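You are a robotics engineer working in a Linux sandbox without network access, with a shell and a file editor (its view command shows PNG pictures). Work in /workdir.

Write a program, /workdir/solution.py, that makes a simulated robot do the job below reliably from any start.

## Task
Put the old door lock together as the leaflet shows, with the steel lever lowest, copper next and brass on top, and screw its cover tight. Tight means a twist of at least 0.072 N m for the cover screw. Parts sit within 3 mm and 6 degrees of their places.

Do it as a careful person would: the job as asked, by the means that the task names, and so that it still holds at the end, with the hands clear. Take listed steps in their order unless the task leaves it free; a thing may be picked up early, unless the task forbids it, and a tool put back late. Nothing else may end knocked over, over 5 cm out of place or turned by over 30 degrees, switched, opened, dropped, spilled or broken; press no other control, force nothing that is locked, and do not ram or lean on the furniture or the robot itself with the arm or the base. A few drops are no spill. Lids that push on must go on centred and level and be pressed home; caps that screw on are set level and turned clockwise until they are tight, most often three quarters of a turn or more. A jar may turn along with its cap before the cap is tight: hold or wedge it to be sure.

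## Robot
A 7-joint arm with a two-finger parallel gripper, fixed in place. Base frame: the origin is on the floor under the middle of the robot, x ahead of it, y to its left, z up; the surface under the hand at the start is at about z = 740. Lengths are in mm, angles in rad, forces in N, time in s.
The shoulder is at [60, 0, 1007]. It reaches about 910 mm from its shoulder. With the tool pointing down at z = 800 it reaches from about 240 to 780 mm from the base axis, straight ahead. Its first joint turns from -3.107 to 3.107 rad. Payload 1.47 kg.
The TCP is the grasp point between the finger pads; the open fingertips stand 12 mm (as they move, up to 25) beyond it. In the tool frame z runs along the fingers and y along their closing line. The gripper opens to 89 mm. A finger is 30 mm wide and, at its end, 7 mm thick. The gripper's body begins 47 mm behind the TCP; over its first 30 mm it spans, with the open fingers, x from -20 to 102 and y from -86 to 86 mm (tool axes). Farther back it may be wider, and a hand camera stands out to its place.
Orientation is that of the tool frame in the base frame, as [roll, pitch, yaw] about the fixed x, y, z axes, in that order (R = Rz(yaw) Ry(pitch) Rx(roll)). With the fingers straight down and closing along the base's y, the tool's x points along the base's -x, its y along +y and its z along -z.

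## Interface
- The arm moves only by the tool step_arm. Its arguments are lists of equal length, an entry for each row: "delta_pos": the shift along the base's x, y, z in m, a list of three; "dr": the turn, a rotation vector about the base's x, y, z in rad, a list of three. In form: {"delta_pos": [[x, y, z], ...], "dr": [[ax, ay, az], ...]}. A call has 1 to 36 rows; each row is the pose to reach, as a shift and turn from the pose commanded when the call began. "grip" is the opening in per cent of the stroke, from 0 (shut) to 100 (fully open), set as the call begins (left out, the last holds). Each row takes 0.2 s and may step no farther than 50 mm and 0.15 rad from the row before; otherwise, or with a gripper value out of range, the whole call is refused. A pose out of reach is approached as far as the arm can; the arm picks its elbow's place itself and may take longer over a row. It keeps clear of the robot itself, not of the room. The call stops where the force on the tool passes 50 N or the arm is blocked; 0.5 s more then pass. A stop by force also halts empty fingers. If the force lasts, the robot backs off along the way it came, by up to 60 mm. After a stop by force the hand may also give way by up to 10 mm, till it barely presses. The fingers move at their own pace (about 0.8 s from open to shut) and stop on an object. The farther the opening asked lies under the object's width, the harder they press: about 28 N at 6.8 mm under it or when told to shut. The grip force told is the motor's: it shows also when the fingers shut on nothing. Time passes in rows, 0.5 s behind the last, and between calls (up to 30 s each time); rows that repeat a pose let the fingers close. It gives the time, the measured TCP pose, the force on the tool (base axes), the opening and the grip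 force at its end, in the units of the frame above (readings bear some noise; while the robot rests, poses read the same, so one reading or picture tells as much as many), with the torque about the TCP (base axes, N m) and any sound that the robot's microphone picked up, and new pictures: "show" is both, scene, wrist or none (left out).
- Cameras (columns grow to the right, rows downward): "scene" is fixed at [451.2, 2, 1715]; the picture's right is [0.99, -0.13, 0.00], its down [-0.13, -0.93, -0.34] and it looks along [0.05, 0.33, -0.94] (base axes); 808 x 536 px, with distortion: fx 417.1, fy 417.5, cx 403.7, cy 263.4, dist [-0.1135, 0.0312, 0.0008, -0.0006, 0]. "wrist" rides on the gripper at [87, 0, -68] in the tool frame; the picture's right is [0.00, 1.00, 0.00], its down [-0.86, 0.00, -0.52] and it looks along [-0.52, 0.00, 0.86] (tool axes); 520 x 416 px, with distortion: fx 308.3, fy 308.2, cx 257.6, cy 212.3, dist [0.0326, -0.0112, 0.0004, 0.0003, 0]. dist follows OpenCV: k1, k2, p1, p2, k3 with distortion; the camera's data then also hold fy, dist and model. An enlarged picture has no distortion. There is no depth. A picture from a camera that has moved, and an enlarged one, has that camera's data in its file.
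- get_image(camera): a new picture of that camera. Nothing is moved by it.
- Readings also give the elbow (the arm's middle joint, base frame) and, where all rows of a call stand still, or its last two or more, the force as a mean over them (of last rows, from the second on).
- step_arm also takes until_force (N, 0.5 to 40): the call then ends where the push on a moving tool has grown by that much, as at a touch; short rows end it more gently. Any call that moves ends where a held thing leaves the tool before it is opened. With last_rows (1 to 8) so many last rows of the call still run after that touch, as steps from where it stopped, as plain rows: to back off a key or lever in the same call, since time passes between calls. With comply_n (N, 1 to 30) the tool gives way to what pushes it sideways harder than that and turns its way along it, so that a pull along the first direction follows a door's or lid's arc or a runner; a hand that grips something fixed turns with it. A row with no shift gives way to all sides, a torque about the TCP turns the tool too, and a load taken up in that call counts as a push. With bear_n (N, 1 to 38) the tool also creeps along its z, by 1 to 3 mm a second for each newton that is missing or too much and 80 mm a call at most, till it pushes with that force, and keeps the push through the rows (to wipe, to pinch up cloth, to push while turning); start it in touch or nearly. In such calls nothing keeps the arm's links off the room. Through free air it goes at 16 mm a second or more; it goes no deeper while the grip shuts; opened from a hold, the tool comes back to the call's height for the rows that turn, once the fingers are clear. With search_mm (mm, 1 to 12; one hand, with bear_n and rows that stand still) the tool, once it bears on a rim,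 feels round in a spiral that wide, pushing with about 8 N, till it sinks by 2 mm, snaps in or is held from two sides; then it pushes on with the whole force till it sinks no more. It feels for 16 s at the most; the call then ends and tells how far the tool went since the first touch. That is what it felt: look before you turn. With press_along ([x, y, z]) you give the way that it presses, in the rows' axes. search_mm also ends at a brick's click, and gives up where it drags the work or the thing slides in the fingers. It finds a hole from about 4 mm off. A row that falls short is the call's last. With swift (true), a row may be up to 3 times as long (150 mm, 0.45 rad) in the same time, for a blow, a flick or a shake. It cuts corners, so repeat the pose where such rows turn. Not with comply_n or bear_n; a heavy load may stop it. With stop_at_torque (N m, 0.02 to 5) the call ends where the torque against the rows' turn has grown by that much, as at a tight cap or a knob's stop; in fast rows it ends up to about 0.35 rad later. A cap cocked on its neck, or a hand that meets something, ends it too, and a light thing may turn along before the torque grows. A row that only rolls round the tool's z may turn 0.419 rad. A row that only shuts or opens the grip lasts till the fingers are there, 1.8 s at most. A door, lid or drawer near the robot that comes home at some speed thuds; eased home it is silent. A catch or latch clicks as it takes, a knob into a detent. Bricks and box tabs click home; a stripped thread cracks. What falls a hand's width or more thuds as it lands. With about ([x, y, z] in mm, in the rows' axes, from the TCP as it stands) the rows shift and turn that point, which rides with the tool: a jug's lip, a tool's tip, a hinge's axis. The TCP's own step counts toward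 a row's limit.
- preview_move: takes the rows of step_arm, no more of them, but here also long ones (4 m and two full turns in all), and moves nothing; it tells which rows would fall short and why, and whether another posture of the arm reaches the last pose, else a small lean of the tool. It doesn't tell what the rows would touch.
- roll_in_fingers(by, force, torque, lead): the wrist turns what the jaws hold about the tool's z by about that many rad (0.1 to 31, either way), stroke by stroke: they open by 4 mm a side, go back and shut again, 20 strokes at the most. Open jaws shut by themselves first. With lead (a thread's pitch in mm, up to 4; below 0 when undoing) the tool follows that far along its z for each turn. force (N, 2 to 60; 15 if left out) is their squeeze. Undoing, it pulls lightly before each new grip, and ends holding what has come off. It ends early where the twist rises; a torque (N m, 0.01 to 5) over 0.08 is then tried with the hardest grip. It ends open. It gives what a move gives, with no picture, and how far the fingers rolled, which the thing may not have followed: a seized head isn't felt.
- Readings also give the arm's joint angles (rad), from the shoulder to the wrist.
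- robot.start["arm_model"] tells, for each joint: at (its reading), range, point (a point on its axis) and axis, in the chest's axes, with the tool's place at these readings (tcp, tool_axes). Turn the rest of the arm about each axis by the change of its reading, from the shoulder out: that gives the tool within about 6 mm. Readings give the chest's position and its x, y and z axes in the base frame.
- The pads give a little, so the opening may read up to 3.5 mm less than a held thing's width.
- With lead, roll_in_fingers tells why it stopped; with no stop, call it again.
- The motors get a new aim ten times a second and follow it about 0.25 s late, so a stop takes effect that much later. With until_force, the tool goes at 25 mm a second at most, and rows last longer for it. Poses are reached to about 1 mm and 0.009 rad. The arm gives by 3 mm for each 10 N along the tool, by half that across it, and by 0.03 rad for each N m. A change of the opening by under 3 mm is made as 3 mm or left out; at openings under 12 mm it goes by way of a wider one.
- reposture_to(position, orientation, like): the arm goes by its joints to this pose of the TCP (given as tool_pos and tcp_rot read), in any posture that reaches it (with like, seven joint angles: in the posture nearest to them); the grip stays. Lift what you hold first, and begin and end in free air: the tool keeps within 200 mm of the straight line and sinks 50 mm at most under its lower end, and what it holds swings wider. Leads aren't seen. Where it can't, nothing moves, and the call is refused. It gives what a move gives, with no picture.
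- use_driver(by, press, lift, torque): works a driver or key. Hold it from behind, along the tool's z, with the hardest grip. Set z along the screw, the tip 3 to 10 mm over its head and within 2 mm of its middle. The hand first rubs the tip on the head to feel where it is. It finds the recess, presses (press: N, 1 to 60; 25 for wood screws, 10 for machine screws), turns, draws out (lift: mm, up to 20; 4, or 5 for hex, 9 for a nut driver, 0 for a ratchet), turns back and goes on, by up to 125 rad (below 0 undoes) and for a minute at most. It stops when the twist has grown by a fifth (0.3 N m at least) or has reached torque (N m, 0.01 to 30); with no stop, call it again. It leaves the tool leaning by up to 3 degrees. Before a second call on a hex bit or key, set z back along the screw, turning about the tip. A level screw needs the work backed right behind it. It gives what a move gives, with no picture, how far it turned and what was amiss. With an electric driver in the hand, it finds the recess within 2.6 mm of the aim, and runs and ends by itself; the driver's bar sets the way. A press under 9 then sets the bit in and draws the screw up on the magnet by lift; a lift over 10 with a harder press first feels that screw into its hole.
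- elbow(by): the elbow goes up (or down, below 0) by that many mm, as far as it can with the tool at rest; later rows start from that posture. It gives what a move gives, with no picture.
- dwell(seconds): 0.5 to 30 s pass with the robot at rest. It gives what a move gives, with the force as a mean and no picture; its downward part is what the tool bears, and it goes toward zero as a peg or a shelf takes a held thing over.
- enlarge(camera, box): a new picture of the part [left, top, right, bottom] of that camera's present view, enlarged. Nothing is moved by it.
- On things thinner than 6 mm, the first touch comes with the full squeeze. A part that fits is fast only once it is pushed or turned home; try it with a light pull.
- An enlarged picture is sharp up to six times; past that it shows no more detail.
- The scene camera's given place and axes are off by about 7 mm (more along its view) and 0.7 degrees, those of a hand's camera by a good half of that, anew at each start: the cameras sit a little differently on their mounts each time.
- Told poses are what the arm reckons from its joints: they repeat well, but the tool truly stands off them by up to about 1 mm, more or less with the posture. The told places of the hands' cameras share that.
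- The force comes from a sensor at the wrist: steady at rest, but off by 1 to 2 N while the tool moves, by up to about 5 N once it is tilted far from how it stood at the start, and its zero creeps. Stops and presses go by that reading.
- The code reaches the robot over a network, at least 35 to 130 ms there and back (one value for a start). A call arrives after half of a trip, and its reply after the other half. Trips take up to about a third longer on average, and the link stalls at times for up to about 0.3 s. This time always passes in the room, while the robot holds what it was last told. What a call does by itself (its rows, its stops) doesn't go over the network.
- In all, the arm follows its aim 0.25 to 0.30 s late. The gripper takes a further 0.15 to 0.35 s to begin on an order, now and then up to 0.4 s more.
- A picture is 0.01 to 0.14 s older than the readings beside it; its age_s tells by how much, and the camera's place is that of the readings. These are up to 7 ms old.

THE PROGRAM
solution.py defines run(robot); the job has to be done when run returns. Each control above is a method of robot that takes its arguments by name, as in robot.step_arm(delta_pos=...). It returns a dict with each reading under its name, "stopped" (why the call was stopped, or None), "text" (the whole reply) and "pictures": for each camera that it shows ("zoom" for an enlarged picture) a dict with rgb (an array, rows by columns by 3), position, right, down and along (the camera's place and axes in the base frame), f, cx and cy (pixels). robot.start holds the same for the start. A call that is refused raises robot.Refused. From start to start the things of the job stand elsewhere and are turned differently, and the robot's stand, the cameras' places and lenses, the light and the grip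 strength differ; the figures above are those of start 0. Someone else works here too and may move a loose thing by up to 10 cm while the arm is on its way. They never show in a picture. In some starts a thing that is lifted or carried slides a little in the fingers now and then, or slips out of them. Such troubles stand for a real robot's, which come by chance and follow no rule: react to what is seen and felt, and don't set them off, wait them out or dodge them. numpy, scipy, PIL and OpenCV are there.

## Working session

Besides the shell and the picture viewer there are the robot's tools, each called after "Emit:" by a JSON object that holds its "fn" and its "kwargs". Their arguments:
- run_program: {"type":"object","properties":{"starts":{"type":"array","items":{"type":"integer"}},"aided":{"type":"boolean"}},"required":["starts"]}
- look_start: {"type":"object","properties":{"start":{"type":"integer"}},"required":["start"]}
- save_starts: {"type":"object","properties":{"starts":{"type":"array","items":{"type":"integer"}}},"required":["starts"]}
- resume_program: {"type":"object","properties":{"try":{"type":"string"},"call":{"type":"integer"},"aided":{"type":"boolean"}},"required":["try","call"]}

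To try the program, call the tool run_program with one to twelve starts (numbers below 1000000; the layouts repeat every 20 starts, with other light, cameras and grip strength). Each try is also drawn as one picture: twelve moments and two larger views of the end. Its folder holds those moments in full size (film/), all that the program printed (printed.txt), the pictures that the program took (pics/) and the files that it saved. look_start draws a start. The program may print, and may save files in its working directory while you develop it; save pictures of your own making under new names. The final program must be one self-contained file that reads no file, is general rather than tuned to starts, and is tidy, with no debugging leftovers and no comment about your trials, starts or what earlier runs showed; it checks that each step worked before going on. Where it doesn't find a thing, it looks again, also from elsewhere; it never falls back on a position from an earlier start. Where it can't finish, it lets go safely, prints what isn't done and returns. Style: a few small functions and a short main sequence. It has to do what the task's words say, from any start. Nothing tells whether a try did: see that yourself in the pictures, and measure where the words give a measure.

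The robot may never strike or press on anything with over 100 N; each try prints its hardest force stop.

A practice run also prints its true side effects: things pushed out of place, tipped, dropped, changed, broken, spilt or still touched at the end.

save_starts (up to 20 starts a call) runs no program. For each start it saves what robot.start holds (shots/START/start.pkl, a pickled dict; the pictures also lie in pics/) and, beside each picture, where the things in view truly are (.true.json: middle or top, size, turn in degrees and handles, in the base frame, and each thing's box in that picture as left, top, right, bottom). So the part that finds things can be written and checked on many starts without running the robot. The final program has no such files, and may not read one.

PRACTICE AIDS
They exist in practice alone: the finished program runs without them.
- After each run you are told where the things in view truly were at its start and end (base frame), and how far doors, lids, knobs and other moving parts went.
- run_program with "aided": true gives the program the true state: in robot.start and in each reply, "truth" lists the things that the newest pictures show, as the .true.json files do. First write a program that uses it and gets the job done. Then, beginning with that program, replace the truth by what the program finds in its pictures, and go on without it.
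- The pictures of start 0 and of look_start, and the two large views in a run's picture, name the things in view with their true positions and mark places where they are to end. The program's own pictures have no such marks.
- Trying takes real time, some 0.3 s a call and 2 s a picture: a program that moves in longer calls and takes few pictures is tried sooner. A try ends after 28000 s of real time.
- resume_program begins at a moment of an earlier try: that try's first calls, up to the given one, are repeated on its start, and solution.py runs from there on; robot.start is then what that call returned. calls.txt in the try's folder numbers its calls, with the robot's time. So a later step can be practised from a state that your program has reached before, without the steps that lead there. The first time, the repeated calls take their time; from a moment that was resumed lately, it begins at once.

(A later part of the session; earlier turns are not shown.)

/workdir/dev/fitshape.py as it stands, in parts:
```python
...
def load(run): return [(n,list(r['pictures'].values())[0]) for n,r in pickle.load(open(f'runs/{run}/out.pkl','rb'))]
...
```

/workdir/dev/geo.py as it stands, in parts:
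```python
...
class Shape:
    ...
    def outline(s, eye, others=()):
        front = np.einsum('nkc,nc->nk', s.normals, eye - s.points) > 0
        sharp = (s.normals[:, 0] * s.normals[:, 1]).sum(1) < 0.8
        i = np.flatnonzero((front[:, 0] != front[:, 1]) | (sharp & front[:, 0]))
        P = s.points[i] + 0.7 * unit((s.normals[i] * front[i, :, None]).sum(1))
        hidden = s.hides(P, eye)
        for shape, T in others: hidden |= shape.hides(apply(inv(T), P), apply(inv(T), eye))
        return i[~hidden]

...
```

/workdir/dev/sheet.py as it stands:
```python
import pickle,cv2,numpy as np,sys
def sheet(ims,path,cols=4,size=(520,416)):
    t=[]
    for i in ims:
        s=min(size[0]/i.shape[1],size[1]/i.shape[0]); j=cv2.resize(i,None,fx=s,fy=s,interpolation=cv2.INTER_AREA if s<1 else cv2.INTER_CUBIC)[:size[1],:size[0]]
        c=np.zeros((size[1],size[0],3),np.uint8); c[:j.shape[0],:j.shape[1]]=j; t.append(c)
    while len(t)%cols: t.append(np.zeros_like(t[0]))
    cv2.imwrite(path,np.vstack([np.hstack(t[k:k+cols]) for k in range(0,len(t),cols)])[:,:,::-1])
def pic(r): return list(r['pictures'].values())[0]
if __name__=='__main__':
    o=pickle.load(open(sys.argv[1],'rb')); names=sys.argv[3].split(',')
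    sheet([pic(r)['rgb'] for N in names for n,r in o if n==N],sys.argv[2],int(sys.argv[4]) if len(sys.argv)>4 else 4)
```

View /workdir/pics/parts.png

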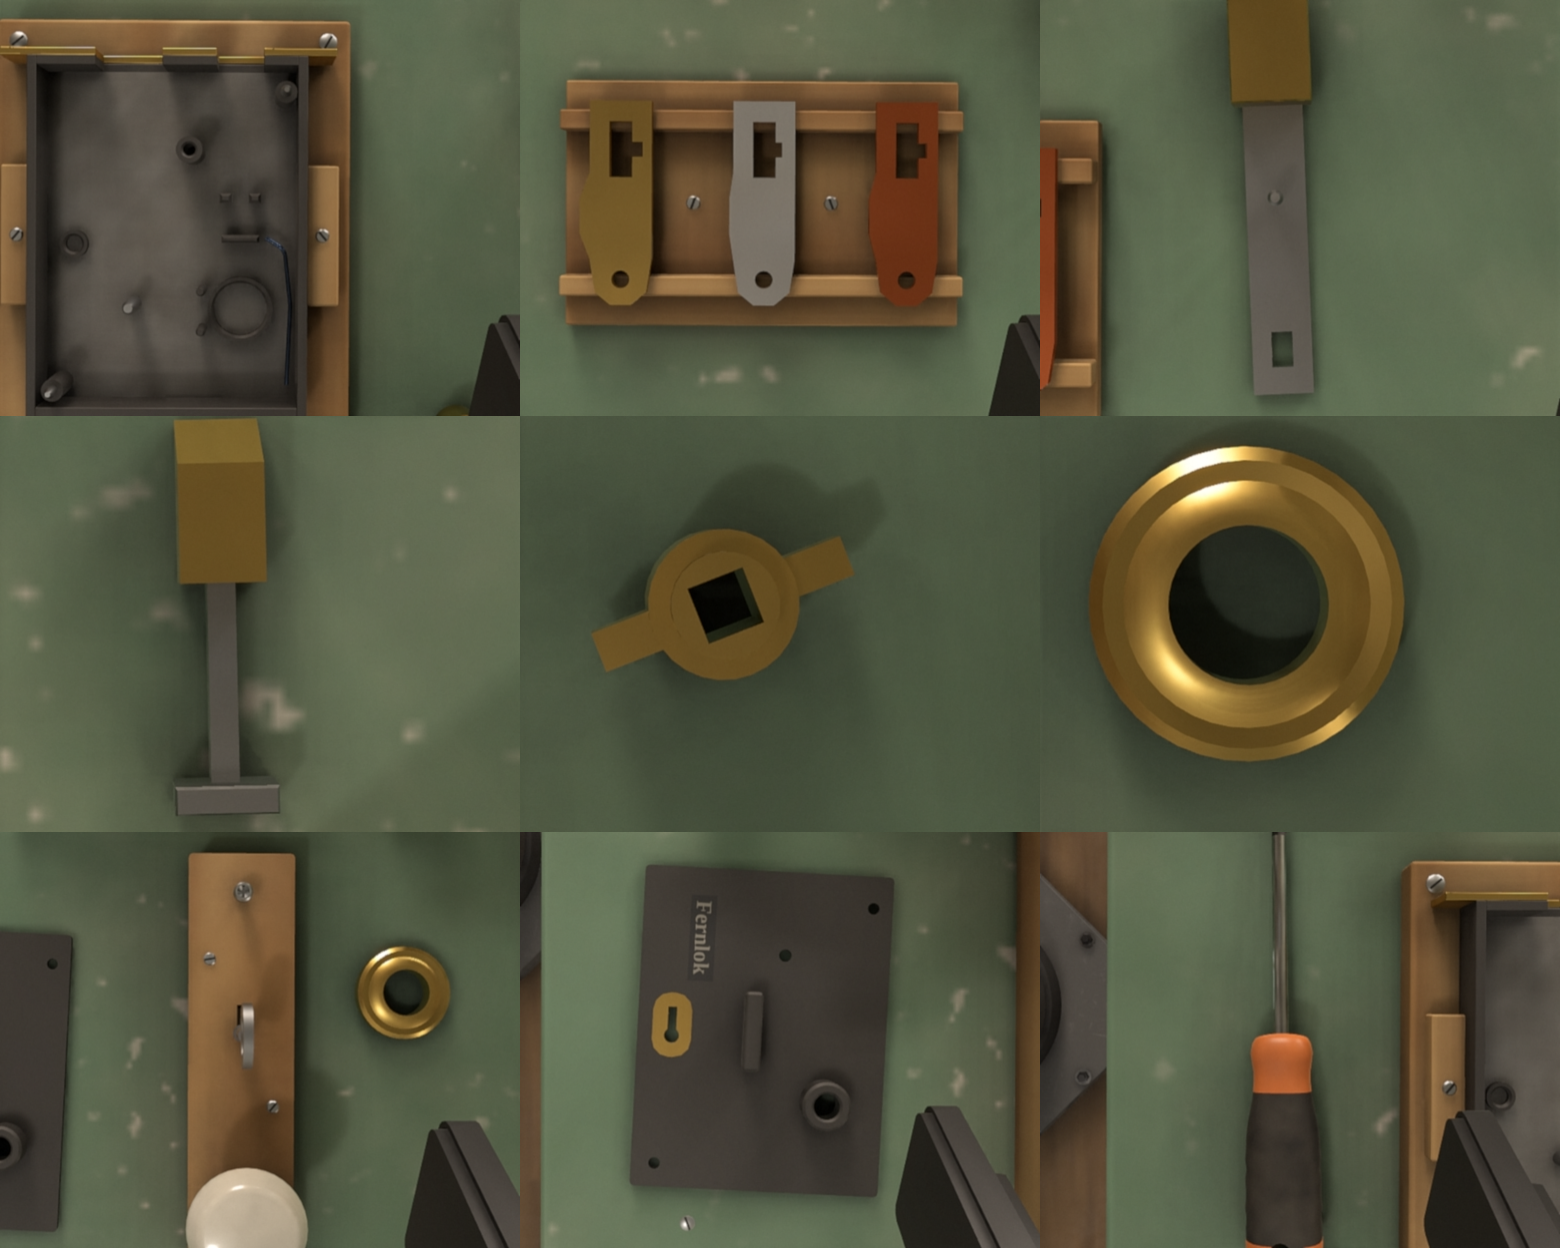

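```bash
mkdir -p /workdir/src; cd /workdir/src; cat > a_shapes.py <<'E'
"""Puts the old door lock together as its leaflet shows.

Every part is found by fitting a model of its edges to pictures of the wrist camera, measured again
in the fingers just over its place, let down until it touches, and checked by depth and by sight.
Lengths are in mm, angles in degrees, poses are 4 x 4 matrices in the base frame.
"""
from dataclasses import dataclass

import cv2
import numpy as np
from numpy.linalg import inv, norm
from scipy.spatial.transform import Rotation


# ---------------------------------------------------------------- poses and solids

def pose(x=0, y=0, z=0, *turn):
    """A shift, and a turn given as a rotation vector."""
    T = np.eye(4)
    T[:3, 3] = x, y, z
    if turn:
        T[:3, :3] = Rotation.from_rotvec(turn, degrees=True).as_matrix()
    return T


def spin(angle):
    return pose(0, 0, 0, 0, 0, angle)


def turn_of(T):
    return Rotation.from_matrix(T[:3, :3]).as_rotvec(degrees=True)


def apply(T, points):
    return np.asarray(points, float) @ T[:3, :3].T + T[:3, 3]


def unit(v):
    return v / np.maximum(norm(v, axis=-1, keepdims=True), 1e-9)


def bearing(v):
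    return np.degrees(np.arctan2(v[1], v[0]))


def wrap(angle, period=360):
    return (angle + period / 2) % period - period / 2


def rect(x0, x1, y0, y1):
    return np.array([(x0, y0), (x1, y0), (x1, y1), (x0, y1)], float)


def oval(x, y, width, height=None):
    a = np.linspace(0, 2 * np.pi, 32, endpoint=False)
    return np.c_[x + np.cos(a) * width / 2, y + np.sin(a) * (height or width) / 2]


def loft(*levels):
    """A body through (outline, z) levels; outlines run anticlockwise."""
    return np.array([np.c_[outline, np.full(len(outline), z)] for outline, z in levels], float)


def prism(outline, z0, z1):
    return loft((outline, z0), (outline, z1))


def box(x0, x1, y0, y1, z0, z1):
    return prism(rect(x0, x1, y0, y1), z0, z1)


def lathe(x, y, *profile):
    """A round body through (diameter, z) levels."""
    return loft(*[(oval(x, y, diameter), z) for diameter, z in profile])


def rod(x, y, diameter, z0, z1):
    return lathe(x, y, (diameter, z0), (diameter, z1))


def upright(body):
    return body[..., [0, 2, 1]] * [1, -1, 1]


def edges(body, sign):
    """Each edge of a body as its two ends and the normals of its two faces."""
    after = np.roll(body, -1, 1)
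    sides = sign * unit(np.cross(after[:-1] - body[1:], after[1:] - body[:-1]))
    cap = np.broadcast_to(unit(np.cross(body[0], after[0]).sum(0)), body[:1].shape)
    faces = np.concatenate([-cap, sides, cap])
    rings = np.stack([body, after, faces[:-1], faces[1:]], 2)
    ribs = np.stack([body[:-1], body[1:], np.roll(sides, 1, 1), sides], 2)
    return np.concatenate([rings.reshape(-1, 4, 3), ribs.reshape(-1, 4, 3)])


class Shape:
    """Points along the edges of some bodies, and a grid of cells that tells what they hide."""
    CELL = 0.5

    def __init__(self, solids, holes=()):
        bodies = [(body, 1) for body in solids] + [(body, -1) for body in holes]
        found = np.concatenate([edges(*body) for body in bodies])
        counts = np.ceil(norm(found[:, 1] - found[:, 0], axis=1) / 1.5 + 1e-6).astype(int)
        shares = np.concatenate([(np.arange(n) + 0.5) / n for n in counts])[:, None]
        found = np.repeat(found, counts, 0)
        self.points = found[:, 0] + shares * (found[:, 1] - found[:, 0])
        self.steps = (found[:, 1] - found[:, 0]) / np.repeat(counts, counts)[:, None]
        self.normals = found[:, 2:]
        self.low, self.high = self.points.min(0) - 1, self.points.max(0) + 1
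        self.middle, self.radius = (self.low + self.high) / 2, norm(self.high - self.low) / 2
        self.cells = np.zeros(np.ceil((self.high - self.low) / self.CELL).astype(int) + 1, np.uint8)
        for body, sign in bodies:
            self.fill((body - self.low) / self.CELL, int(sign > 0))

    def fill(self, body, value):
        axis = np.ptp(body[0], axis=0).argmin()
        body = body[np.argsort(body[:, 0, axis])]
        levels, layers = body[:, 0, axis], np.moveaxis(self.cells, axis, 0)
        for k in range(int(levels[0] + 0.99), int(levels[-1] + 1.01)):
            place = np.interp(k, levels, np.arange(len(levels)))
            i = min(int(place), len(levels) - 2)
            outline = np.delete(body[i] + (place - i) * (body[i + 1] - body[i]), axis, 1)
            corners = np.rint(outline[:, ::-1] * 16).astype(np.int32)
            layers[k] = cv2.fillPoly(layers[k].copy(), [corners], value, shift=4)

    def holds(self, points):
        i = np.clip(np.rint((points - self.low) / self.CELL).astype(int), 0, np.array(self.cells.shape) - 1)
        return self.cells[i[..., 0], i[..., 1], i[..., 2]] > 0

    def hides(self, points, eye):
        rays = eye - points + 1e-6
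        a, b = (self.low - points) / rays, (self.high - points) / rays
        first = np.maximum(np.minimum(a, b).max(1), 1 / norm(rays, axis=1))
        last = np.minimum(np.maximum(a, b).min(1), 1)
        hit = last > first
        shares = np.linspace(first[hit], last[hit], 30)[..., None]
        hit[hit] = self.holds(points[hit] + shares * rays[hit]).any(0)
        return hit

    def outline(self, T, eye, others=()):
        """The edge points that show from the eye, past the (shape, pose) pairs in others."""
        own_eye = apply(inv(T), eye)
        front = np.einsum('nkc,nc->nk', self.normals, own_eye - self.points) > 0
        sharp = (self.normals[:, 0] * self.normals[:, 1]).sum(1) < 0.8
        i = np.flatnonzero((front[:, 0] != front[:, 1]) | (sharp & front[:, 0]))
        points = self.points[i] + 0.7 * unit((self.normals[i] * front[i, :, None]).sum(1))
        hidden = self.hides(points, own_eye)
        for shape, place in others:
            hidden |= shape.hides(apply(inv(place) @ T, points), apply(inv(place), eye))
        return i[~hidden]


# ---------------------------------------------------------------- the lock

DOWELS = (-60, 49), (64, -47)
SCREW_AT, PIVOT_AT, HUB_AT, KEY_AT = (-36, 9), (30, -16), (32, 30), (4, -42)


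def case_shape():
    wall = [(-75, -58), (75, -58), (75, 58), (-75, 58), (-75, 39.8), (-71, 39.8), (-71, 54), (71, 54),
            (71, -54), (-71, -54), (-71, -29.9), (-75, -29.9)]
    jig = [box(-95, 95, -78, 78, 0, 16), box(-30, 30, 58, 72, 16, 26.5), box(-30, 30, -72, -58, 16, 26.5)]
    shell = [box(-75, 75, -58, 58, 16, 20), prism(wall, 20, 36), box(-75, -71, -2.1, 20.1, 20, 36)]
    face = [box(-78, -75, a, b, 16, 36) for a, b in ((-70, -29.9), (-2.1, 20.1), (39.8, 70))]
    fittings = [rod(*SCREW_AT, 11, 20, 36), lathe(*PIVOT_AT, (6, 20), (6, 33), (3.6, 36)),
                rod(*HUB_AT, 27.2, 20, 23.2), rod(*KEY_AT, 12, 20, 22.6), box(0, 3, 22, 38, 20, 26.7),
                rod(23.5, 13.5, 4, 20, 31), rod(40.5, 13.5, 4, 20, 31),
                box(-18, -14, 21.3, 26.3, 20, 30), box(-18, -14, 33.7, 38.7, 20, 30)]
    for dowel in DOWELS:
        fittings += [rod(*dowel, 9, 20, 36), lathe(*dowel, (4.4, 36), (4.4, 40), (2.2, 42.2))]
    holes = [rod(*SCREW_AT, 5, 24, 36), rod(*HUB_AT, 22.8, 20, 23.2), rod(*KEY_AT, 7.2, 20, 22.6)]
    return Shape(jig + shell + face + fittings, holes)


def lever_shape(belly, gate):
    outline = [(-70, -12), (-42, -12), (-32, -belly), (-18, -belly), (-8, -12), (5, -10), (10, -4), (10, 4),
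               (5, 10), (-8, 12), (-70, 12)]
    window = [(-61.8, -4.35), (-40.1, -4.35), (-40.1, 4.35), (-48, 4.35), (-48, gate), (-53.7, gate),
              (-53.7, 4.35), (-61.8, 4.35)]
    return Shape([prism(outline, 0, 3)], [prism(window, 0, 3), rod(0, 0, 6.8, 0, 3)])


def cover_shape():
    a = np.linspace(-2.5, 2.5, 15)
    keyhole = np.r_[np.c_[np.cos(a), np.sin(a)] * 3.4 + KEY_AT, [(-9.3, -40.05), (-9.3, -43.95)]]
    solids = [box(-75, 75, -58, 58, 0, 3.2), box(-18, 17.3, -8, -1, 3.2, 15),
              lathe(*HUB_AT, (22, 3.2), (22, 13), (20, 15))]
    holes = [rod(*HUB_AT, 12, 0, 15), rod(*SCREW_AT, 5.6, 0, 3.2), prism(keyhole, 0, 3.5)]
    return Shape(solids, holes + [rod(*dowel, 5.2, 0, 3.2) for dowel in DOWELS])


CASE, COVER = case_shape(), cover_shape()
HUB = Shape([rod(0, 0, 22, 0, 15.3), rod(0, 0, 15.6, 15.3, 18.8), box(-3, 3, -19.5, 19.5, 5.8, 13.8)],
            [box(-4.2, 4.2, -4.2, 4.2, 0, 18.8)])
DEAD_BOLT = Shape([box(-65.5, -31.6, -12.8, 12.8, 0, 13.5), box(-31.6, 65.5, -10, 10, 0, 3),
                   lathe(-0.6, 0, (5, 3), (5, 13), (3, 15))], [box(44.5, 56.4, -3.5, 3.5, 0, 3)])
LATCH = Shape([loft((rect(-42, -6.4, -9.05, 9.05), 0), (rect(-31.4, -6.4, -9.05, 9.05), 13.5)),
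               box(-6.4, 36.5, -3, 3, 0, 7), box(36.5, 42, -11, 11, 0, 12)])
SCREW = Shape([rod(0, 0, 5, 0, 15.5), lathe(0, 0, (8.6, 15.5), (8.6, 18.7), (6.6, 20))])
ROSE = Shape([lathe(0, 0, (46, 0), (46, 6), (42, 8), (30, 9.5))], [rod(0, 0, 23.1, 0, 9.5)])
KEY = Shape([rod(0, 0, 6, 0, 45), rod(0, 0, 8, 23, 25.5), upright(prism(oval(0, 55, 28, 22), -2, 2))],
            [upright(prism(oval(0, 55, 17, 11), -2, 2))])
KNOB = Shape([box(-4, 4, -4, 4, 0, 27.5), rod(0, 0, 17.8, 27.5, 44),
              lathe(0, 0, (20, 44), (33, 46), (45, 52), (50.4, 58), (50.4, 60), (45.5, 66), (38.5, 71), (20, 74))])
RACK = Shape([box(-100, 100, -25, 25, 0, 24)])
FINGER = Shape([loft((rect(-16, 16, -0.5, 8), -0.5), (rect(-16, 16, -0.5, 8), 24), (rect(-16, 16, -0.5, 13), 26),
                     (rect(-17, 17, -0.5, 26), 70))])
E
cat > b_vision.py <<'E'


# ---------------------------------------------------------------- seeing

class Picture:
    def __init__(self, data, mount):
        self.rgb, self.f = data['rgb'], data['f']
        self.lens = np.array([[self.f, 0, data['cx']], [0, data.get('fy', self.f), data['cy']], [0, 0, 1]])
        if 'dist' in data:
            self.rgb = cv2.undistort(self.rgb, self.lens, np.array(data['dist']))
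        axes = Rotation.from_matrix(np.c_[data['right'], data['down'], data['along']])
        self.camera = pose(*data['position'], *axes.as_rotvec(degrees=True)) @ mount
        soft = cv2.GaussianBlur(self.rgb.astype(np.float32), (0, 0), 1.0)
        self.slopes = [cv2.Sobel(soft, -1, 1, 0) / 8, cv2.Sobel(soft, -1, 0, 1) / 8]
        self.grain = 4 * np.median(norm(self.slopes[0], axis=2)) + 0.3

    def project(self, points):
        """Pixels of points given in the camera's frame."""
        return (points / np.maximum(points[..., 2:], 1) @ self.lens.T)[..., :2]

    def outline(self, shape, T, others):
        i = shape.outline(T, self.camera[:3, 3], others)
        pixels = self.project(apply(inv(self.camera) @ T, shape.points[i]))
        return i[((pixels > 3) & (pixels < np.array(self.rgb.shape[1::-1]) - 4)).all(1)]

    def directions(self, blur):
        """How clearly an edge runs through each pixel, for each of twelve directions."""
        gx, gy = self.slopes
        strength = (gx * gx + gy * gy).sum(2) + self.grain ** 2
        cos, sin = (cv2.GaussianBlur(c.sum(2) / strength, (0, 0), blur) for c in (gy * gy - gx * gx, -2 * gx * gy))
        return [np.float32(cos * np.cos(a) + sin * np.sin(a)) for a in np.arange(12) * np.pi / 6]


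def nearest_edges(picture, shape, i, C, reach):
    """For points i of a shape at C in the camera's frame: the nearest edge's pixel, normal and clearness."""
    points = apply(C, shape.points[i])
    pixels, scale = picture.project(points), picture.f / points[:, 2]
    steps = picture.project(apply(C, shape.points[i] + shape.steps[i])) - pixels
    along = unit(steps)
    across = along[:, ::-1] * [1, -1]
    spread = np.maximum(reach * scale, 1.0)
    half = int(2.5 * np.median(spread)) + 2
    offsets = np.arange(-half, half + 1)
    lines = np.float32(pixels[:, None] + offsets[:, None] * across[:, None])
    gx, gy = (cv2.remap(slope, lines, None, cv2.INTER_LINEAR) for slope in picture.slopes)
    steep, skew = (norm(gx * d[:, None, :1] + gy * d[:, None, 1:], axis=2) for d in (across, along))
    a, b, c = steep[:, :-2], steep[:, 1:-1], steep[:, 2:]
    offsets = offsets[1:-1] + np.clip((c - a) / np.maximum(2 * (2 * b - a - c), 1e-6), -0.5, 0.5)
    clear = np.maximum(b - 1.5 * skew[:, 1:-1], 0) ** 2
    clear = (b >= a) * (b > c) * clear / (clear + picture.grain ** 2) * np.exp(-0.5 * (offsets / spread[:, None]) ** 2)
    best = np.arange(len(i)), clear.argmax(1)
    return pixels + offsets[best][:, None] * across, across / scale[:, None], clear[best], norm(steps, axis=1) / scale


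def adjust(shape, views, place, x, sigma, reach):
    """Refines x, expected within sigma of zero, till the shape at place(x, picture) lies on the views' edges.

    Views are (picture, edge points) pairs. Returns x and the share of the outline that the pictures bear out.
    """
    for reach in np.geomspace(reach, 0.25, 8):
        normal, pull = np.diag(sigma ** -2.0), -x / sigma ** 2
        borne = whole = 1e-6
        for picture, i in views:
            edge, across, clear, length = nearest_edges(picture, shape, i, place(x, picture), reach)
            misses = np.array([((picture.project(apply(place(x + d, picture), shape.points[i])) - edge) * across).sum(1)
                               for d in np.eye(len(x) + 1, len(x), -1) * 0.01])
            slopes = (misses[1:] - misses[0]) / 0.01
            weighted = slopes * clear * length / (10 * reach ** 2)
            normal, pull = normal + weighted @ slopes.T, pull - weighted @ misses[0]
            borne, whole = borne + clear @ length, whole + length.sum()
        x = x + np.linalg.solve(normal, pull)
    return x, borne / whole if whole > 15 else 0.0


def guesses(picture, shape, frame, T, sigma, others, count):
    """Tries the two freest shifts and the freest turn of a frame that carries the shape at T.

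    Returns the offsets at which the outline meets most edges, with their scores, and the step between tries.
    """
    shifts, turn = np.argsort(sigma[:3])[1:], 3 + np.argmax(sigma[3:])
    to_camera, carried = inv(picture.camera) @ frame, inv(frame) @ T
    scale = picture.f / apply(to_camera @ carried, shape.middle)[2]
    step = np.clip(sigma[:3].max() / 15, 0.4, 2.5)
    grids = [np.arange(-n, n + 1) * step for n in np.int32(2.5 * sigma[shifts] / step)]
    sweep = min(180, 2.5 * sigma[turn])
    angles = np.linspace(-sweep, sweep, 2 * int(np.radians(sweep) * shape.radius / (2 * step)) + 3)
    directions, axes = picture.directions(0.6 * step * scale), to_camera[:3, shifts]
    unlikely = np.add.outer((grids[1] / sigma[shifts[1]]) ** 2, (grids[0] / sigma[shifts[0]]) ** 2)
    tries = []
    for angle in angles:
        x = np.eye(6)[turn] * angle
        C = to_camera @ pose(*x) @ carried
        i = shape.outline(picture.camera @ C, picture.camera[:3, 3], others)
        points = apply(C, shape.points[i])
        steps = picture.project(apply(C, shape.points[i] + shape.steps[i])) - picture.project(points)
        lengths = np.cumsum(np.r_[1e-9, norm(steps, axis=1)])
        score = np.zeros(unlikely.shape, np.float32)
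        for k in np.searchsorted(lengths, np.linspace(0, lengths[-1], 92)[1:-1])[:90 * len(i)] - 1:
            H = picture.lens @ np.c_[axes * step, points[k] + axes @ [grids[0][0], grids[1][0]]]
            direction = directions[round(bearing(steps[k]) / 15) % 12]
            score += cv2.warpPerspective(direction, H, score.shape[::-1], flags=cv2.WARP_INVERSE_MAP | cv2.INTER_LINEAR)
        score = score / 90 - 0.005 * (unlikely + (angle / sigma[turn]) ** 2)
        for row, column in np.argwhere((score == cv2.dilate(score, np.ones((5, 5)))) & (score > score.max() - 0.1)):
            x[shifts] = grids[0][column], grids[1][row]
            tries.append((score[row, column], x.copy()))
    best, ends = [], np.array([shape.low, shape.high])
    for score, x in sorted(tries, key=lambda t: -t[0])[:300]:
        if len(best) < count and all(norm(apply(pose(*x) @ carried, ends) - apply(pose(*y) @ carried, ends)) > 4 * step
                                     for _, y in best):
            best.append((score, x))
    return best, step


def locate(pictures, shape, T, sigma, others=(), frame=None):
    """Where a shape expected at T is, and how well it fits; sigma is the doubt along and about a frame's axes."""
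    frame = T @ pose(*shape.middle) if frame is None else frame
    sigma, carried = np.maximum(sigma, 1e-3), inv(frame) @ T
    starts, step = guesses(pictures[0], shape, frame, T, sigma, others, 3)
    fits = [(T, 0.0)]
    for _, x in starts:
        views = [(p, p.outline(shape, frame @ pose(*x) @ carried, others)) for p in pictures]
        x, fit = adjust(shape, [view for view in views if len(view[1])],
                        lambda x, picture: inv(picture.camera) @ frame @ pose(*x) @ carried, x, sigma, 1.2 * step)
        fits.append((frame @ pose(*x) @ carried, fit - 0.003 * ((x / sigma) ** 2).sum()))
    return max(fits, key=lambda found: found[1])
E
cat > /workdir/dev/t_search.py <<'E'
import sys,time,pickle,json
sys.path.insert(0,'/workdir/dev')
exec(open('/workdir/src/a_shapes.py').read()+open('/workdir/src/b_vision.py').read())
from sheet import sheet
np.set_printoptions(precision=2,suppress=True,linewidth=200)
def draw(pic,shape,T,others=(),gain=1.3):
    im=cv2.resize(np.clip(pic.rgb*gain,0,255).astype(np.uint8),None,fx=2,fy=2,interpolation=cv2.INTER_CUBIC)
    i=pic.outline(shape,T,others)
    for u in pic.project(apply(inv(pic.camera)@T,shape.points[i])): cv2.circle(im,(int(round((u[0]*2+.5)*4)),int(round((u[1]*2+.5)*4))),3,(255,0,255),-1,cv2.LINE_AA,2)
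    return im
ims=[]
for s in range(20):
    d=pickle.load(open(f'/workdir/shots/{s}/start.pkl','rb'))['pictures']['wrist']
    p=Picture(d,np.eye(4)); ray=p.camera[:3,:3]@[0,-.15,1]; c=p.camera[:3,3]+ray*(740-p.camera[2,3])/ray[2]
    t=time.time(); T0=pose(*c)
    g,step=guesses(p,CASE,T0,T0,np.array([120,120,1e-3,1e-3,1e-3,1e3]),(),4)
    t1=time.time()
    T=T0@pose(*g[0][1]); T,f=locate([p],CASE,T,[4,4,4,0,0,2])
    print(s,[(round(float(a),2),np.round(x[5])) for a,x in g],T[:3,3],turn_of(T)[2].round(1),round(f,2),round(t1-t,1),round(time.time()-t1,1))
    ims.append(draw(p,CASE,T))
sheet(ims,'/workdir/pics/a.png',5,(416,333))
E
cd /workdir; python3 dev/t_search.py
```

```text
0 [(0.52, np.float64(-45.0)), (0.46, np.float64(137.0)), (0.44, np.float64(133.0)), (0.42, np.float64(-40.0))] [428.14 368.18 736.59] -45.0 0.48 23.9 0.7
1 [(0.55, np.float64(-45.0)), (0.5, np.float64(137.0)), (0.47, np.float64(133.0)), (0.44, np.float64(-50.0))] [425.14 379.8  744.15] -45.3 0.51 21.6 1.1
2 [(0.49, np.float64(-45.0)), (0.43, np.float64(135.0)), (0.4, np.float64(140.0)), (0.36, np.float64(-40.0))] [425.82 370.06 739.98] -45.2 0.52 27.8 0.9
3 [(0.41, np.float64(-45.0)), (0.34, np.float64(137.0)), (0.31, np.float64(-47.0)), (0.28, np.float64(-40.0))] [428.67 376.7  744.55] -45.1 0.41 32.7 1.2
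4 [(0.46, np.float64(-88.0)), (0.4, np.float64(92.0)), (0.4, np.float64(-92.0)), (0.33, np.float64(88.0))] [571.13 -30.78 741.18] -89.5 0.49 28.1 2.6
5 [(0.46, np.float64(-45.0)), (0.41, np.float64(135.0)), (0.39, np.float64(-50.0)), (0.33, np.float64(-43.0))] [425.87 375.67 744.1 ] -45.0 0.53 27.0 1.0
6 [(0.48, np.float64(-45.0)), (0.39, np.float64(135.0)), (0.37, np.float64(-50.0)), (0.34, np.float64(-40.0))] [425.09 377.95 744.75] -45.1 0.43 24.3 1.2
7 [(0.36, np.float64(-45.0)), (0.32, np.float64(135.0)), (0.3, np.float64(130.0)), (0.3, np.float64(-52.0))] [426.01 379.4  745.4 ] -45.1 0.51 24.5 0.8
8 [(0.22, np.float64(-54.0)), (0.21, np.float64(124.0)), (0.21, np.float64(-52.0)), (0.2, np.float64(128.0))] [520.16 147.24 744.2 ] -52.1 0.15 24.5 0.6
9 [(0.19, np.float64(104.0)), (0.18, np.float64(-65.0)), (0.18, np.float64(119.0)), (0.18, np.float64(124.0))] [681.57 210.01 744.  ] 106.2 0.09 25.5 0.6
10 [(0.25, np.float64(117.0)), (0.22, np.float64(122.0)), (0.21, np.float64(124.0)), (0.2, np.float64(-61.0))] [526.33 138.32 734.2 ] 119.3 0.14 30.5 1.0
11 [(0.51, np.float64(-45.0)), (0.44, np.float64(135.0)), (0.35, np.float64(140.0)), (0.34, np.float64(-50.0))] [425.68 378.19 744.34] -44.8 0.43 17.6 0.9
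12 [(0.24, np.float64(135.0)), (0.22, np.float64(140.0)), (0.19, np.float64(-45.0)), (0.19, np.float64(-137.0))] [473.19 131.18 743.85] 134.7 0.16 18.7 0.9
13 [(0.48, np.float64(-45.0)), (0.45, np.float64(137.0)), (0.43, np.float64(133.0)), (0.41, np.float64(-50.0))] [427.64 376.94 744.6 ] -45.0 0.49 17.5 0.9
14 [(0.47, np.float64(-45.0)), (0.42, np.float64(135.0)), (0.39, np.float64(-50.0)), (0.34, np.float64(-52.0))] [431.29 376.89 739.14] -45.0 0.6 17.6 1.0
15 [(0.4, np.float64(-47.0)), (0.37, np.float64(-43.0)), (0.34, np.float64(137.0)), (0.33, np.float64(133.0))] [428.07 376.5  741.01] -45.7 0.4 17.4 1.4
16 [(0.48, np.float64(-45.0)), (0.47, np.float64(135.0)), (0.35, np.float64(-40.0)), (0.34, np.float64(-50.0))] [423.93 371.43 741.99] -45.2 0.51 17.9 1.0
17 [(0.19, np.float64(126.0)), (0.19, np.float64(-45.0)), (0.18, np.float64(126.0)), (0.18, np.float64(122.0))] [510.22 154.61 735.2 ] 125.8 0.15 17.2 0.9
18 [(0.48, np.float64(-45.0)), (0.39, np.float64(137.0)), (0.33, np.float64(-40.0)), (0.31, np.float64(133.0))] [432.43 376.96 738.05] -44.7 0.47 17.0 1.0
19 [(0.5, np.float64(-45.0)), (0.4, np.float64(137.0)), (0.4, np.float64(-40.0)), (0.38, np.float64(-50.0))] [432.6  371.63 734.36] -44.6 0.48 16.8 1.0
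```

```bash
cd /workdir/src; python3 - <<'E'
s=open('b_vision.py').read()
s=s.replace("step = np.clip(sigma[:3].max() / 15, 0.4, 2.5)","step = np.clip(sigma[:3].max() / 12, 0.4, 0.4 * np.sqrt(shape.radius))")
s=s.replace("flags=cv2.WARP_INVERSE_MAP | cv2.INTER_LINEAR)","flags=cv2.WARP_INVERSE_MAP)")
open('b_vision.py','w').write(s)
E
cat > c_arm.py <<'E'


# ---------------------------------------------------------------- the hand

DOWN = pose(0, 0, 0, 180, 0, 0)
STROKE = 89.0


class Trouble(Exception):
    """A step did not work."""


def hand_pose(point, heading, lean=(0, 0, 0)):
    """The tool pointing down with its camera toward heading, then leant by a level rotation vector."""
    return pose(*point, *lean) @ spin(heading) @ DOWN


def lean_of(T):
    axis = np.cross([0, 0, -1], T[:3, 2])
    return unit(axis) * np.degrees(np.arctan2(norm(axis), -T[2, 2]))


def heading_of(T):
    return bearing((pose(0, 0, 0, *-lean_of(T)) @ T)[:3, 0])


def wrist_roll(T):
    """The camera's side, counted from the side away from the robot; the wrist cannot pass 180."""
    return wrap(heading_of(T) - bearing(T[:3, 3]))


def fingertips(width):
    """How far the fingertips stand beyond the TCP; they swing on 60 mm links."""
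    return np.sqrt(60 ** 2 - (width / 2 - 7) ** 2) - 35.1


class Hand:
    def __init__(self, robot):
        self.robot, self.mount = robot, np.eye(4)
        self.read(robot.start)
        start = Picture(robot.start['pictures']['wrist'], self.mount)
        self.told_camera, self.lens = inv(self.pose) @ start.camera, start.lens
        self.size = np.array(start.rgb.shape[1::-1])
        self.shoulder = np.add(robot.start['chest position'], robot.start['arm_model']['point'][1])

    def read(self, reply):
        self.reply, self.width = reply, reply['width']
        self.pose = pose(*reply['tool_pos'], *Rotation.from_euler('xyz', reply['tcp_rot']).as_rotvec(degrees=True))
        return not reply['stopped']

    def reaches(self, T):
        wrist = apply(inv(T), self.shoulder) + [0, 0, 247]
        return np.hypot(norm(wrist[:2]) - 76, wrist[2]) < 638 and abs(wrist_roll(T)) < 160

    def follow(self, path, **options):
        """Runs through poses as seen from the measured one; tells whether nothing stopped the hand."""
        origin = self.pose
        for k in range(0, len(path), 20):
            rows = path[k:k + 20]
            shifts = [((T - origin)[:3, 3] / 1000).tolist() for T in rows]
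            turns = [np.radians(turn_of(T @ inv(origin))).tolist() for T in rows]
            if not self.read(self.robot.step_arm(delta_pos=shifts, dr=turns, **options)):
                return False
            origin = rows[-1]
        return True

    def move(self, goal, pace=40.0, rest=0, **options):
        """A straight move of pace mm a row, with the wrist turning the way that its joint allows."""
        start = self.pose
        shift, lean = (goal - start)[:3, 3], lean_of(goal) - lean_of(start)
        roll = wrist_roll(goal) - wrist_roll(start) + wrap(bearing(goal[:3, 3]) - bearing(start[:3, 3]))
        count = int(max(norm(shift) / pace, (abs(roll) + norm(lean)) / 8)) + 1
        path = [hand_pose(start[:3, 3] + s * shift, heading_of(start) + s * roll, lean_of(start) + s * lean)
                for s in np.linspace(0, 1, count + 1)[1:]]
        return self.follow(path + path[-1:] * rest, **options)

    def go(self, goal, **options):
        if not self.move(goal, rest=2, **options):
            raise Trouble('the arm was stopped: ' + self.reply['stopped'])

    def settle(self, goal, within=0.2):
        """Goes to a pose and corrects what the readings show to be left over."""
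        for _ in range(5):
            self.go(goal, pace=10)
            left = inv(goal) @ self.pose
            if norm(left[:2, 3]) < within and abs(left[2, 3]) < 2 * within and norm(turn_of(left)) < within:
                break

    def lower(self, goal, force=4.0):
        """Goes gently along a line, in short legs that each steer back to it; tells whether it came to the end."""
        way = (goal - self.pose)[:3, 3]
        for share in np.linspace(1, 0, int(norm(way) / 9) + 2)[1:]:
            if not self.move(pose(0, 0, -share * way[2]) @ goal, pace=2, until_force=force):
                return False
        return True

    def grip(self, width):
        self.follow([self.pose] * 6, grip=float(np.clip(width / STROKE * 100, 0, 100)))

    def fingers(self):
        return [(FINGER, self.pose @ spin(side) @ pose(0, self.width / 2, fingertips(self.width), 0, 180, 0))
                for side in (0, 180)]

    def look(self, points=None, margin=0.0):
        """A picture that frames the points with margin mm about them, or the camera's whole view."""
        low, high = np.zeros(2), self.size
        if points is not None:
            seen = apply(inv(self.pose @ self.told_camera @ self.mount), points)
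            depth = np.maximum(seen[:, 2:], 20)
            pixels = np.clip((seen / depth @ self.lens.T)[:, :2], 0, self.size)
            span = np.ptp(pixels, axis=0) + 2 * margin * self.lens[0, 0] / depth.mean()
            half = self.size * np.clip((span / self.size).max(), 1 / 6, 1) / 2
            middle = np.clip((pixels.min(0) + pixels.max(0)) / 2, half, self.size - half)
            low, high = middle - half, middle + half
        reply = self.robot.enlarge(camera='wrist', box=[int(v) for v in (*low, *high)])
        return Picture(reply['pictures']['zoom'], self.mount)

    def viewpoint(self, target, distance, heading, slant=0.0):
        """The pose that has the target clear of the fingers, seen from slant degrees off plumb on the camera's side."""
        T = hand_pose((0, 0, 0), heading) @ pose(0, 0, 0, 0, 22 - slant, 0)
        ray = np.array([-np.sin(np.radians(22)), 0, np.cos(np.radians(22))])
        T[:3, 3] = target - T[:3, :3] @ (self.told_camera[:3, 3] + distance * ray)
        return T
E
cat > d_job.py <<'E'


# ---------------------------------------------------------------- the parts

@dataclass(eq=False)
class Part:
    name: str
    shape: Shape
    seat: tuple           # its place in the case's frame
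    tips: tuple           # where on it the fingertips go
    heading: float        # the camera's side in that grip
    width: float          # between the pads
    hover: float          # height over its seat from which it is let down
    play: float = 5       # room for each finger on the way to it
    symmetry: int = 1
    pose: np.ndarray = None
    placed: bool = False


def kit():
    return [
        Part('spindle hub', HUB, (*HUB_AT, 20), (0, 2, 8), 90, 22, 22, symmetry=2),
        Part('dead bolt', DEAD_BOLT, (-20.5, -16, 20), (-13, 0, 0.6), 180, 20, 24),
        Part('latch bolt', LATCH, (-46.5, 30, 20), (11, 0, 1.5), 180, 6, 24),
        Part('steel lever', lever_shape(13.6, 6.9), (*PIVOT_AT, 23), (-25, -0.8, 0), 180, 25.6, 20),
        Part('copper lever', lever_shape(14.7, 7.7), (*PIVOT_AT, 26), (-25, -1.3, 0), 180, 26.7, 17),
        Part('brass lever', lever_shape(16, 8.4), (*PIVOT_AT, 29), (-25, -2, 0), 180, 28, 14),
        Part('lock cover', COVER, (0, 0, 36), (0, -4.5, 5), 180, 7, 13),
        Part('cover screw', SCREW, (*SCREW_AT, 23.7), (0, 0, 16), 151, 8.6, 22),
        Part('knob rose', ROSE, (*HUB_AT, 39.2), (0, 0, 1), 90, 46, 20, symmetry=12),
        Part('door knob', KNOB, (*HUB_AT, 22), (0, 0, 50), 90, 50.4, 36, symmetry=4),
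        Part('door key', KEY, (*KEY_AT, 20), (0, 0, 50), 180, 4, 26),
    ]


def raised(T, height):
    return pose(0, 0, height) @ T


def corners(shape, T):
    return apply(T, shape.points[::7])


class Bench:
    def __init__(self, robot):
        self.hand, self.parts = Hand(robot), kit()
        self.case = None

    def others(self, part=None):
        known = [(p.shape, p.pose) for p in self.parts if p is not part and p.pose is not None]
        return known + ([(CASE, self.case)] if part else []) + self.hand.fingers()

    def travel(self, goal, height):
        hand = self.hand
        height = max(height + self.case[2, 3], min(hand.pose[2, 3], goal[2, 3]))
        if hand.pose[2, 3] < height - 1:
            hand.move(raised(hand.pose, height - hand.pose[2, 3]), pace=20)
        if goal[2, 3] < height - 1:
            hand.move(raised(goal, height - goal[2, 3]))
        hand.go(goal)

    def calibrate(self):
        hand, pictures = self.hand, []
        side = bearing(self.case[:3, 0])
        for heading, slant in ((90, 0), (0, 35), (180, 35), (180, -5), (120, 40)):
            hand.go(hand.viewpoint(apply(self.case, (0, 0, 25)), 230, side + heading, slant))
            picture = hand.look(corners(CASE, self.case), 15)
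            T, fit = locate([picture], CASE, self.case, [6, 6, 5, 0.7, 0.7, 1.5], hand.fingers())
            pictures.append((picture, T, picture.outline(CASE, T, hand.fingers())))
        sigma = np.r_[5, 5, 5, 0.5, 0.5, 0.5, 10, 10, 5, 2]

        def place(x, picture):
            return inv(picture.camera @ pose(*x[:6])) @ self.case @ pose(*x[6:9], 0, 0, x[9])
        from scipy.optimize import least_squares
        x = least_squares(lambda x: np.concatenate([x / sigma] + [
            (p.project(apply(place(x, p), CASE.points[i[::20]])) - p.project(apply(inv(p.camera) @ T, CASE.points[i[::20]]))).ravel()
            for p, T, i in pictures]), np.zeros(10)).x
        x, fit = adjust(CASE, [(p, i) for p, _, i in pictures], place, x, sigma, 0.8)
        hand.mount, self.case = hand.mount @ pose(*x[:6]), self.case @ pose(*x[6:9], 0, 0, x[9])
        print('calibration', x.round(2), fit, self.case[:3, 3])

    def grasp(self, part):
        options = []
        for k in range(part.symmetry):
            T = part.pose @ spin(360 / part.symmetry * k)
            G = T @ hand_pose(part.tips, part.heading) @ pose(0, 0, -fingertips(part.width))
            options.append((abs(wrist_roll(G)), T, G))
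        _, part.pose, G = min(options, key=lambda o: o[0])
        return G

    def pick(self, part):
        hand = self.hand
        hand.grip(part.width + 2 * part.play)
        self.travel(raised(self.grasp(part), 35), 125)
        for sigma in ([3, 3, 0.5, 0, 0, 3], [1, 1, 0.5, 0, 0, 1]):
            part.pose, fit = locate([hand.look(corners(part.shape, part.pose), 8)], part.shape, part.pose, sigma, self.others(part))
        goal = self.grasp(part)
        hand.settle(raised(goal, 20), 0.4)
        print('lower', hand.lower(goal), (hand.pose - goal)[:3, 3])
        hand.settle(goal, 0.3)
        held = inv(hand.pose) @ part.pose
        hand.grip(0)
        print('gripped', hand.width, hand.reply['grasp_force'], hand.reply['force'], hand.reply['moment'])
        hand.go(raised(goal, 40), pace=8)
        return self.measure(part, held)

    def measure(self, part, held):
        hand = self.hand
        frame = hand.pose @ pose(0, 0, fingertips(hand.width) - 2)
        picture = hand.look(corners(part.shape, hand.pose @ held), 6)
        part.pose, fit = locate([picture], part.shape, hand.pose @ held, [1.2, 1, 0.6, 0.7, 1.5, 1.5], self.others(part), frame)
        print('held', part.name, round(fit, 2), apply(inv(frame), part.pose[:3, 3]) - apply(inv(frame) @ hand.pose, held[:3, 3]), turn_of(inv(hand.pose) @ part.pose @ inv(held)), hand.width)
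        return inv(hand.pose) @ part.pose

    def place(self, part, held):
        hand = self.hand
        seat = self.case @ pose(*part.seat)
        self.travel(raised(seat, part.hover) @ inv(held), 95)
        held = self.measure(part, held)
        case, fit = locate([hand.look(corners(CASE, self.case))], CASE, self.case, [0.7, 0.7, 0.5, 0.1, 0.1, 0.2], self.others())
        print('case', round(fit, 2), (case - self.case)[:3, 3], turn_of(inv(self.case) @ case))
        goal = case @ pose(*part.seat) @ inv(held)
        hand.settle(raised(goal, part.hover - 3))
        print('lower', hand.lower(raised(goal, -2)), apply(inv(goal), hand.pose[:3, 3]), hand.reply['force'], hand.reply['moment'], hand.reply['text'].split('\n')[-1])
        hand.look(corners(CASE, self.case))
        hand.grip(hand.width + 5)
        hand.go(raised(hand.pose, 45), pace=10)
        part.pose, fit = locate([hand.look(corners(part.shape, seat), 8)], part.shape, seat, [1, 1, 1, 1, 1, 2], self.others(part))
        print('placed', round(fit, 2), apply(inv(seat), part.pose[:3, 3]), turn_of(inv(seat) @ part.pose))


def run(robot):
    bench = Bench(robot)
    hand = bench.hand
    bench.case = spin(-45) @ pose(34.3, 570, 740)
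    T = hand.viewpoint(bench.case[:3, 3], 330, 45)
    hand.read(robot.reposture_to(position=T[:3, 3].tolist(), orientation=Rotation.from_matrix(T[:3, :3]).as_euler('xyz').tolist(), like=[0.7, 0, 0, 1.5, 0, 1.3, 0]))
    print(hand.reply['text'])
    bench.calibrate()
    for part in bench.parts:
        t = TRUTH[part.name]
        part.pose = pose(*t['centre'][:2], t['foot_top_z'][0] - 740 + bench.case[2, 3], 0, 0, t['yaw']) @ pose(30 * ('lever' in part.name), 1 * ('lever' in part.name))
    for part in bench.parts[:7]:
        print('==', part.name)
        bench.place(part, bench.pick(part))
E
cat > debug.py <<'E'


# ================================================================ development only
import os, pickle, time
np.set_printoptions(precision=2, suppress=True, linewidth=200)
_locate, _run, TRUTH, LOG = locate, run, {}, []
SHAPES = {'CASE': CASE, 'COVER': COVER, 'HUB': HUB, 'DEAD_BOLT': DEAD_BOLT, 'LATCH': LATCH, 'SCREW': SCREW, 'ROSE': ROSE, 'KEY': KEY, 'KNOB': KNOB, 'RACK': RACK, 'FINGER': FINGER}
def _name(shape):
    for k, v in SHAPES.items():
        if v is shape: return k
    return 'LEVER%d' % round(-shape.low[1] - 1) if abs(shape.high[2] - 4) < .1 else 'X'
def locate(pictures, shape, T, sigma, others=(), frame=None):
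    t = time.process_time()
    R, fit = _locate(pictures, shape, T, sigma, others, frame)
    n = len(LOG)
    LOG.append(dict(pictures=[(p.data, p.mount) for p in pictures], shape=_name(shape), T=T, sigma=sigma, others=[(_name(s), P) for s, P in others], frame=frame, R=R, fit=fit))
    print(f'      [{n}] {_name(shape)} fit {fit:.2f} moved {apply(R, shape.middle) - apply(T, shape.middle)} {turn_of(inv(T) @ R)} {time.process_time() - t:.1f}s')
    return R, fit
_init = Picture.__init__
def _picture(self, data, mount):
    _init(self, data, mount)
    self.data, self.mount = dict(data, rgb=cv2.imencode('.jpg', data['rgb'], [cv2.IMWRITE_JPEG_QUALITY, 98, cv2.IMWRITE_JPEG_SAMPLING_FACTOR, cv2.IMWRITE_JPEG_SAMPLING_FACTOR_444])[1]), mount
Picture.__init__ = _picture
def run(robot):
    for t in robot.start.get('truth', []): TRUTH[t['name']] = t
    try:
        _run(robot)
    finally:
        pickle.dump(LOG, open('log.pkl', 'wb'))
E
cat > /workdir/build.sh <<'E'
#!/bin/bash
cd /workdir/src; cat a_shapes.py b_vision.py c_arm.py d_job.py "$@" > ../solution.py; python3 -m py_compile ../solution.py && wc -l ../solution.py
E
chmod +x /workdir/build.sh; /workdir/build.sh debug.py
cat > /workdir/dev/show.py <<'E'
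"""show.py RUN n,n,n [cols] : overlays of logged fits"""
import sys,pickle,glob
sys.path.insert(0,'/workdir/dev')
exec(''.join(open(f'/workdir/src/{f}.py').read() for f in ('a_shapes','b_vision')))
from sheet import sheet
np.set_printoptions(precision=2,suppress=True,linewidth=200)
LEVER14,LEVER15,LEVER16=lever_shape(13.6,6.9),lever_shape(14.7,7.7),lever_shape(16,8.4)
def log(run): return pickle.load(open(glob.glob(f'/workdir/runs/{run}*/log.pkl')[0],'rb'))
def pics(e): return [Picture(dict(d,rgb=cv2.imdecode(d['rgb'],1)),m) for d,m in e['pictures']]
def others(e): return [(globals()[n],P) for n,P in e['others'] if n in globals()]
def draw(pic,shape,T,oth=(),label=''):
    gain=min(3,230/np.percentile(pic.rgb,99))
    im=cv2.resize(np.clip(pic.rgb*gain,0,255).astype(np.uint8),None,fx=2,fy=2,interpolation=cv2.INTER_CUBIC)
    i=pic.outline(shape,T,oth); C=inv(pic.camera)@T
    if len(i):
        w=nearest_edges(pic,shape,i,C,.25)[2]
        for u,k in zip(pic.project(apply(C,shape.points[i])),w): cv2.circle(im,(int(round((u[0]*2+.5)*4)),int(round((u[1]*2+.5)*4))),7,(0,255,0) if k>.3 else (255,0,255),-1,cv2.LINE_AA,2)
    cv2.putText(im,label,(8,34),0,1.1,(255,255,0),2)
    return im
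if __name__=='__main__':
    L=log(sys.argv[1]); ims=[]
    for n in eval('['+sys.argv[2]+']'):
        e=L[n]
        for p in pics(e): ims.append(draw(p,globals()[e['shape']],e['R'],others(e),f"{n} {e['shape']} {e['fit']:.2f}"))
    cols=int(sys.argv[3]) if len(sys.argv)>3 else 3; w=min(1040,2000//cols)
    sheet(ims,'/workdir/pics/a.png',cols,(w,w*4//5))
E
```

```text
629 ../solution.py
```

Emit:
{"fn": "run_program", "kwargs": {"starts": [0], "aided": true}}

```text
start 0: the program crashed; ended at 211 s after 163 calls; force stops 0; side effects: none; picture: runs/006_start0/film.png
truly, at the start (base frame, mm): latch bolt middle [450.0, 659.0, 747.0], turned -43.0 degrees; dead bolt middle [300.0, 596.0, 748.0], turned -42.0 degrees; spindle hub middle [585.0, 406.0, 750.0], turned -23.0 degrees; steel lever middle [219.0, 481.0, 755.0], turned -45.0 degrees; copper lever middle [258.0, 520.0, 755.0], turned -45.0 degrees; brass lever middle [179.0, 441.0, 755.0], turned -45.0 degrees; lock cover middle [526.0, 131.0, 748.0], turned -48.0 degrees; knob rose middle [656.0, 323.0, 744.0], turned -17.0 degrees; door knob middle [668.0, 194.0, 781.0], turned -45.0 degrees; door key middle [612.0, 251.0, 777.0], turned -45.0 degrees; cover screw middle [566.0, 297.0, 766.0], turned -45.0 degrees; cross screwdriver middle [319.0, 300.0, 755.0], turned 136.0 degrees
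truly, at the end (base frame, mm): latch bolt middle [450.0, 659.0, 747.0], turned -43.0 degrees; dead bolt middle [339.0, 615.0, 748.0], turned -66.0 degrees; spindle hub middle [471.0, 377.0, 771.0], turned -45.0 degrees; steel lever middle [219.0, 482.0, 755.0], turned -44.0 degrees; copper lever middle [258.0, 520.0, 755.0], turned -45.0 degrees; brass lever middle [179.0, 441.0, 755.0], turned -45.0 degrees; lock cover middle [526.0, 131.0, 748.0], turned -48.0 degrees; knob rose middle [656.0, 323.0, 744.0], turned -17.0 degrees; door knob middle [668.0, 194.0, 781.0], turned -45.0 degrees; door key middle [612.0, 251.0, 777.0], turned -45.0 degrees; cross screwdriver middle [319.0, 300.0, 755.0], turned 136.0 degrees; acorn finial middle [21.0, 622.0, 778.0], turned -45.0 degrees; end post middle [113.0, 714.0, 820.0], turned -45.0 degrees; end post middle [159.0, 760.0, 820.0], turned -45.0 degrees
0.    0.21] 0.0
      [14] DEAD_BOLT fit 0.32 moved [ 0.1  -0.5   0.08] [ 0.09 -0.3   0.23] 0.2s
held dead bolt 0.32 [-0.46 -0.28 -0.08] [-0.09 -0.3  -0.23] 0.0
      [15] CASE fit 0.63 moved [-0.1   0.3   0.47] [ 0.05 -0.07  0.02] 0.4s
case 0.63 [-0.07  0.3   0.47] [ 0.05 -0.07  0.02]
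lower True [-0.01  0.24  1.11] [-0.3, -0.6, 1.6] [0.01, 0.02, 0.01] chest axes: [[1.0, 0.0, 0.0], [0.0, 1.0, 0.0], [0.0, 0.0, 1.0]]
      [16] DEAD_BOLT fit 0.05 moved [0.19 0.19 0.04] [-0.03  0.04 -0.72] 0.3s
placed 0.05 [-0.    0.26  0.04] [-0.03  0.04 -0.72]
== latch bolt
      [17] LATCH fit 0.75 moved [-0.23  0.26  0.01] [ 0.  -0.  -0.3] 0.2s
      [18] LATCH fit 0.74 moved [0.01 0.06 0.09] [ 0. -0. -0.] 0.1s
lower True [-14.68 -29.17  35.05]
gripped 0.0 22.6 [0.3, -0.5, 0.2] [0.09, 0.05, 0.02]
      [19] LATCH fit 0.80 moved [-0.08 -0.23  0.32] [ 0.31 -0.45 -0.07] 0.3s
held latch bolt 0.8 [-0.15 -0.18 -0.32] [-0.32 -0.46  0.06] 0.0
      [20] LATCH fit 0.11 moved [-2.07  1.38 -0.03] [-0.1   0.45  0.86] 0.3s
held latch bolt 0.11 [ 2.5  -0.49  0.06] [ 0.11  0.47 -0.85] 0.0
      [21] CASE fit 0.63 moved [0.21 0.01 0.22] [ 0.02 -0.07  0.02] 0.7s
case 0.63 [ 0.23 -0.    0.22] [ 0.02 -0.07  0.02]
lower True [ 0.41 -0.29  1.63] [0.4, -0.6, 0.0] [0.09, 0.06, 0.02] chest axes: [[1.0, 0.0, 0.0], [0.0, 1.0, 0.0], [0.0, 0.0, 1.0]]
      [22] LATCH fit 0.11 moved [ 0.   -0.68  0.76] [ 0.04 -0.88  0.47] 0.3s
placed 0.11 [ 0.58 -0.47  0.76] [ 0.04 -0.88  0.47]
== steel lever
      [23] LEVER14 fit 0.93 moved [-0.26  0.28  0.14] [-0.   -0.    0.21] 0.4s
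      [24] LEVER14 fit 0.93 moved [0.02 0.   0.07] [-0.  0. -0.] 0.2s
lower True [ 0.45  0.1  -0.61]
gripped 0.0 21.6 [0.3, -1.1, 1.6] [0.14, 0.04, 0.02]
Traceback (most recent call last):
  File "solution.py", line 627, in run
    _run(robot)
    ~~~~^^^^^^^
  File "solution.py", line 600, in run
    bench.place(part, bench.pick(part))
                      ~~~~~~~~~~^^^^^^
  File "solution.py", line 559, in pick
    hand.go(raised(goal, 40), pace=8)
    ~~~~~~~^^^^^^^^^^^^^^^^^^^^^^^^^^
  File "solution.py", line 411, in go
    raise Trouble('the arm was stopped: ' + self.reply['stopped'])
<run_path>.Trouble: the arm was stopped: stopped in row 3: the held thing left the tool; the commanded pose is now the measured one
```

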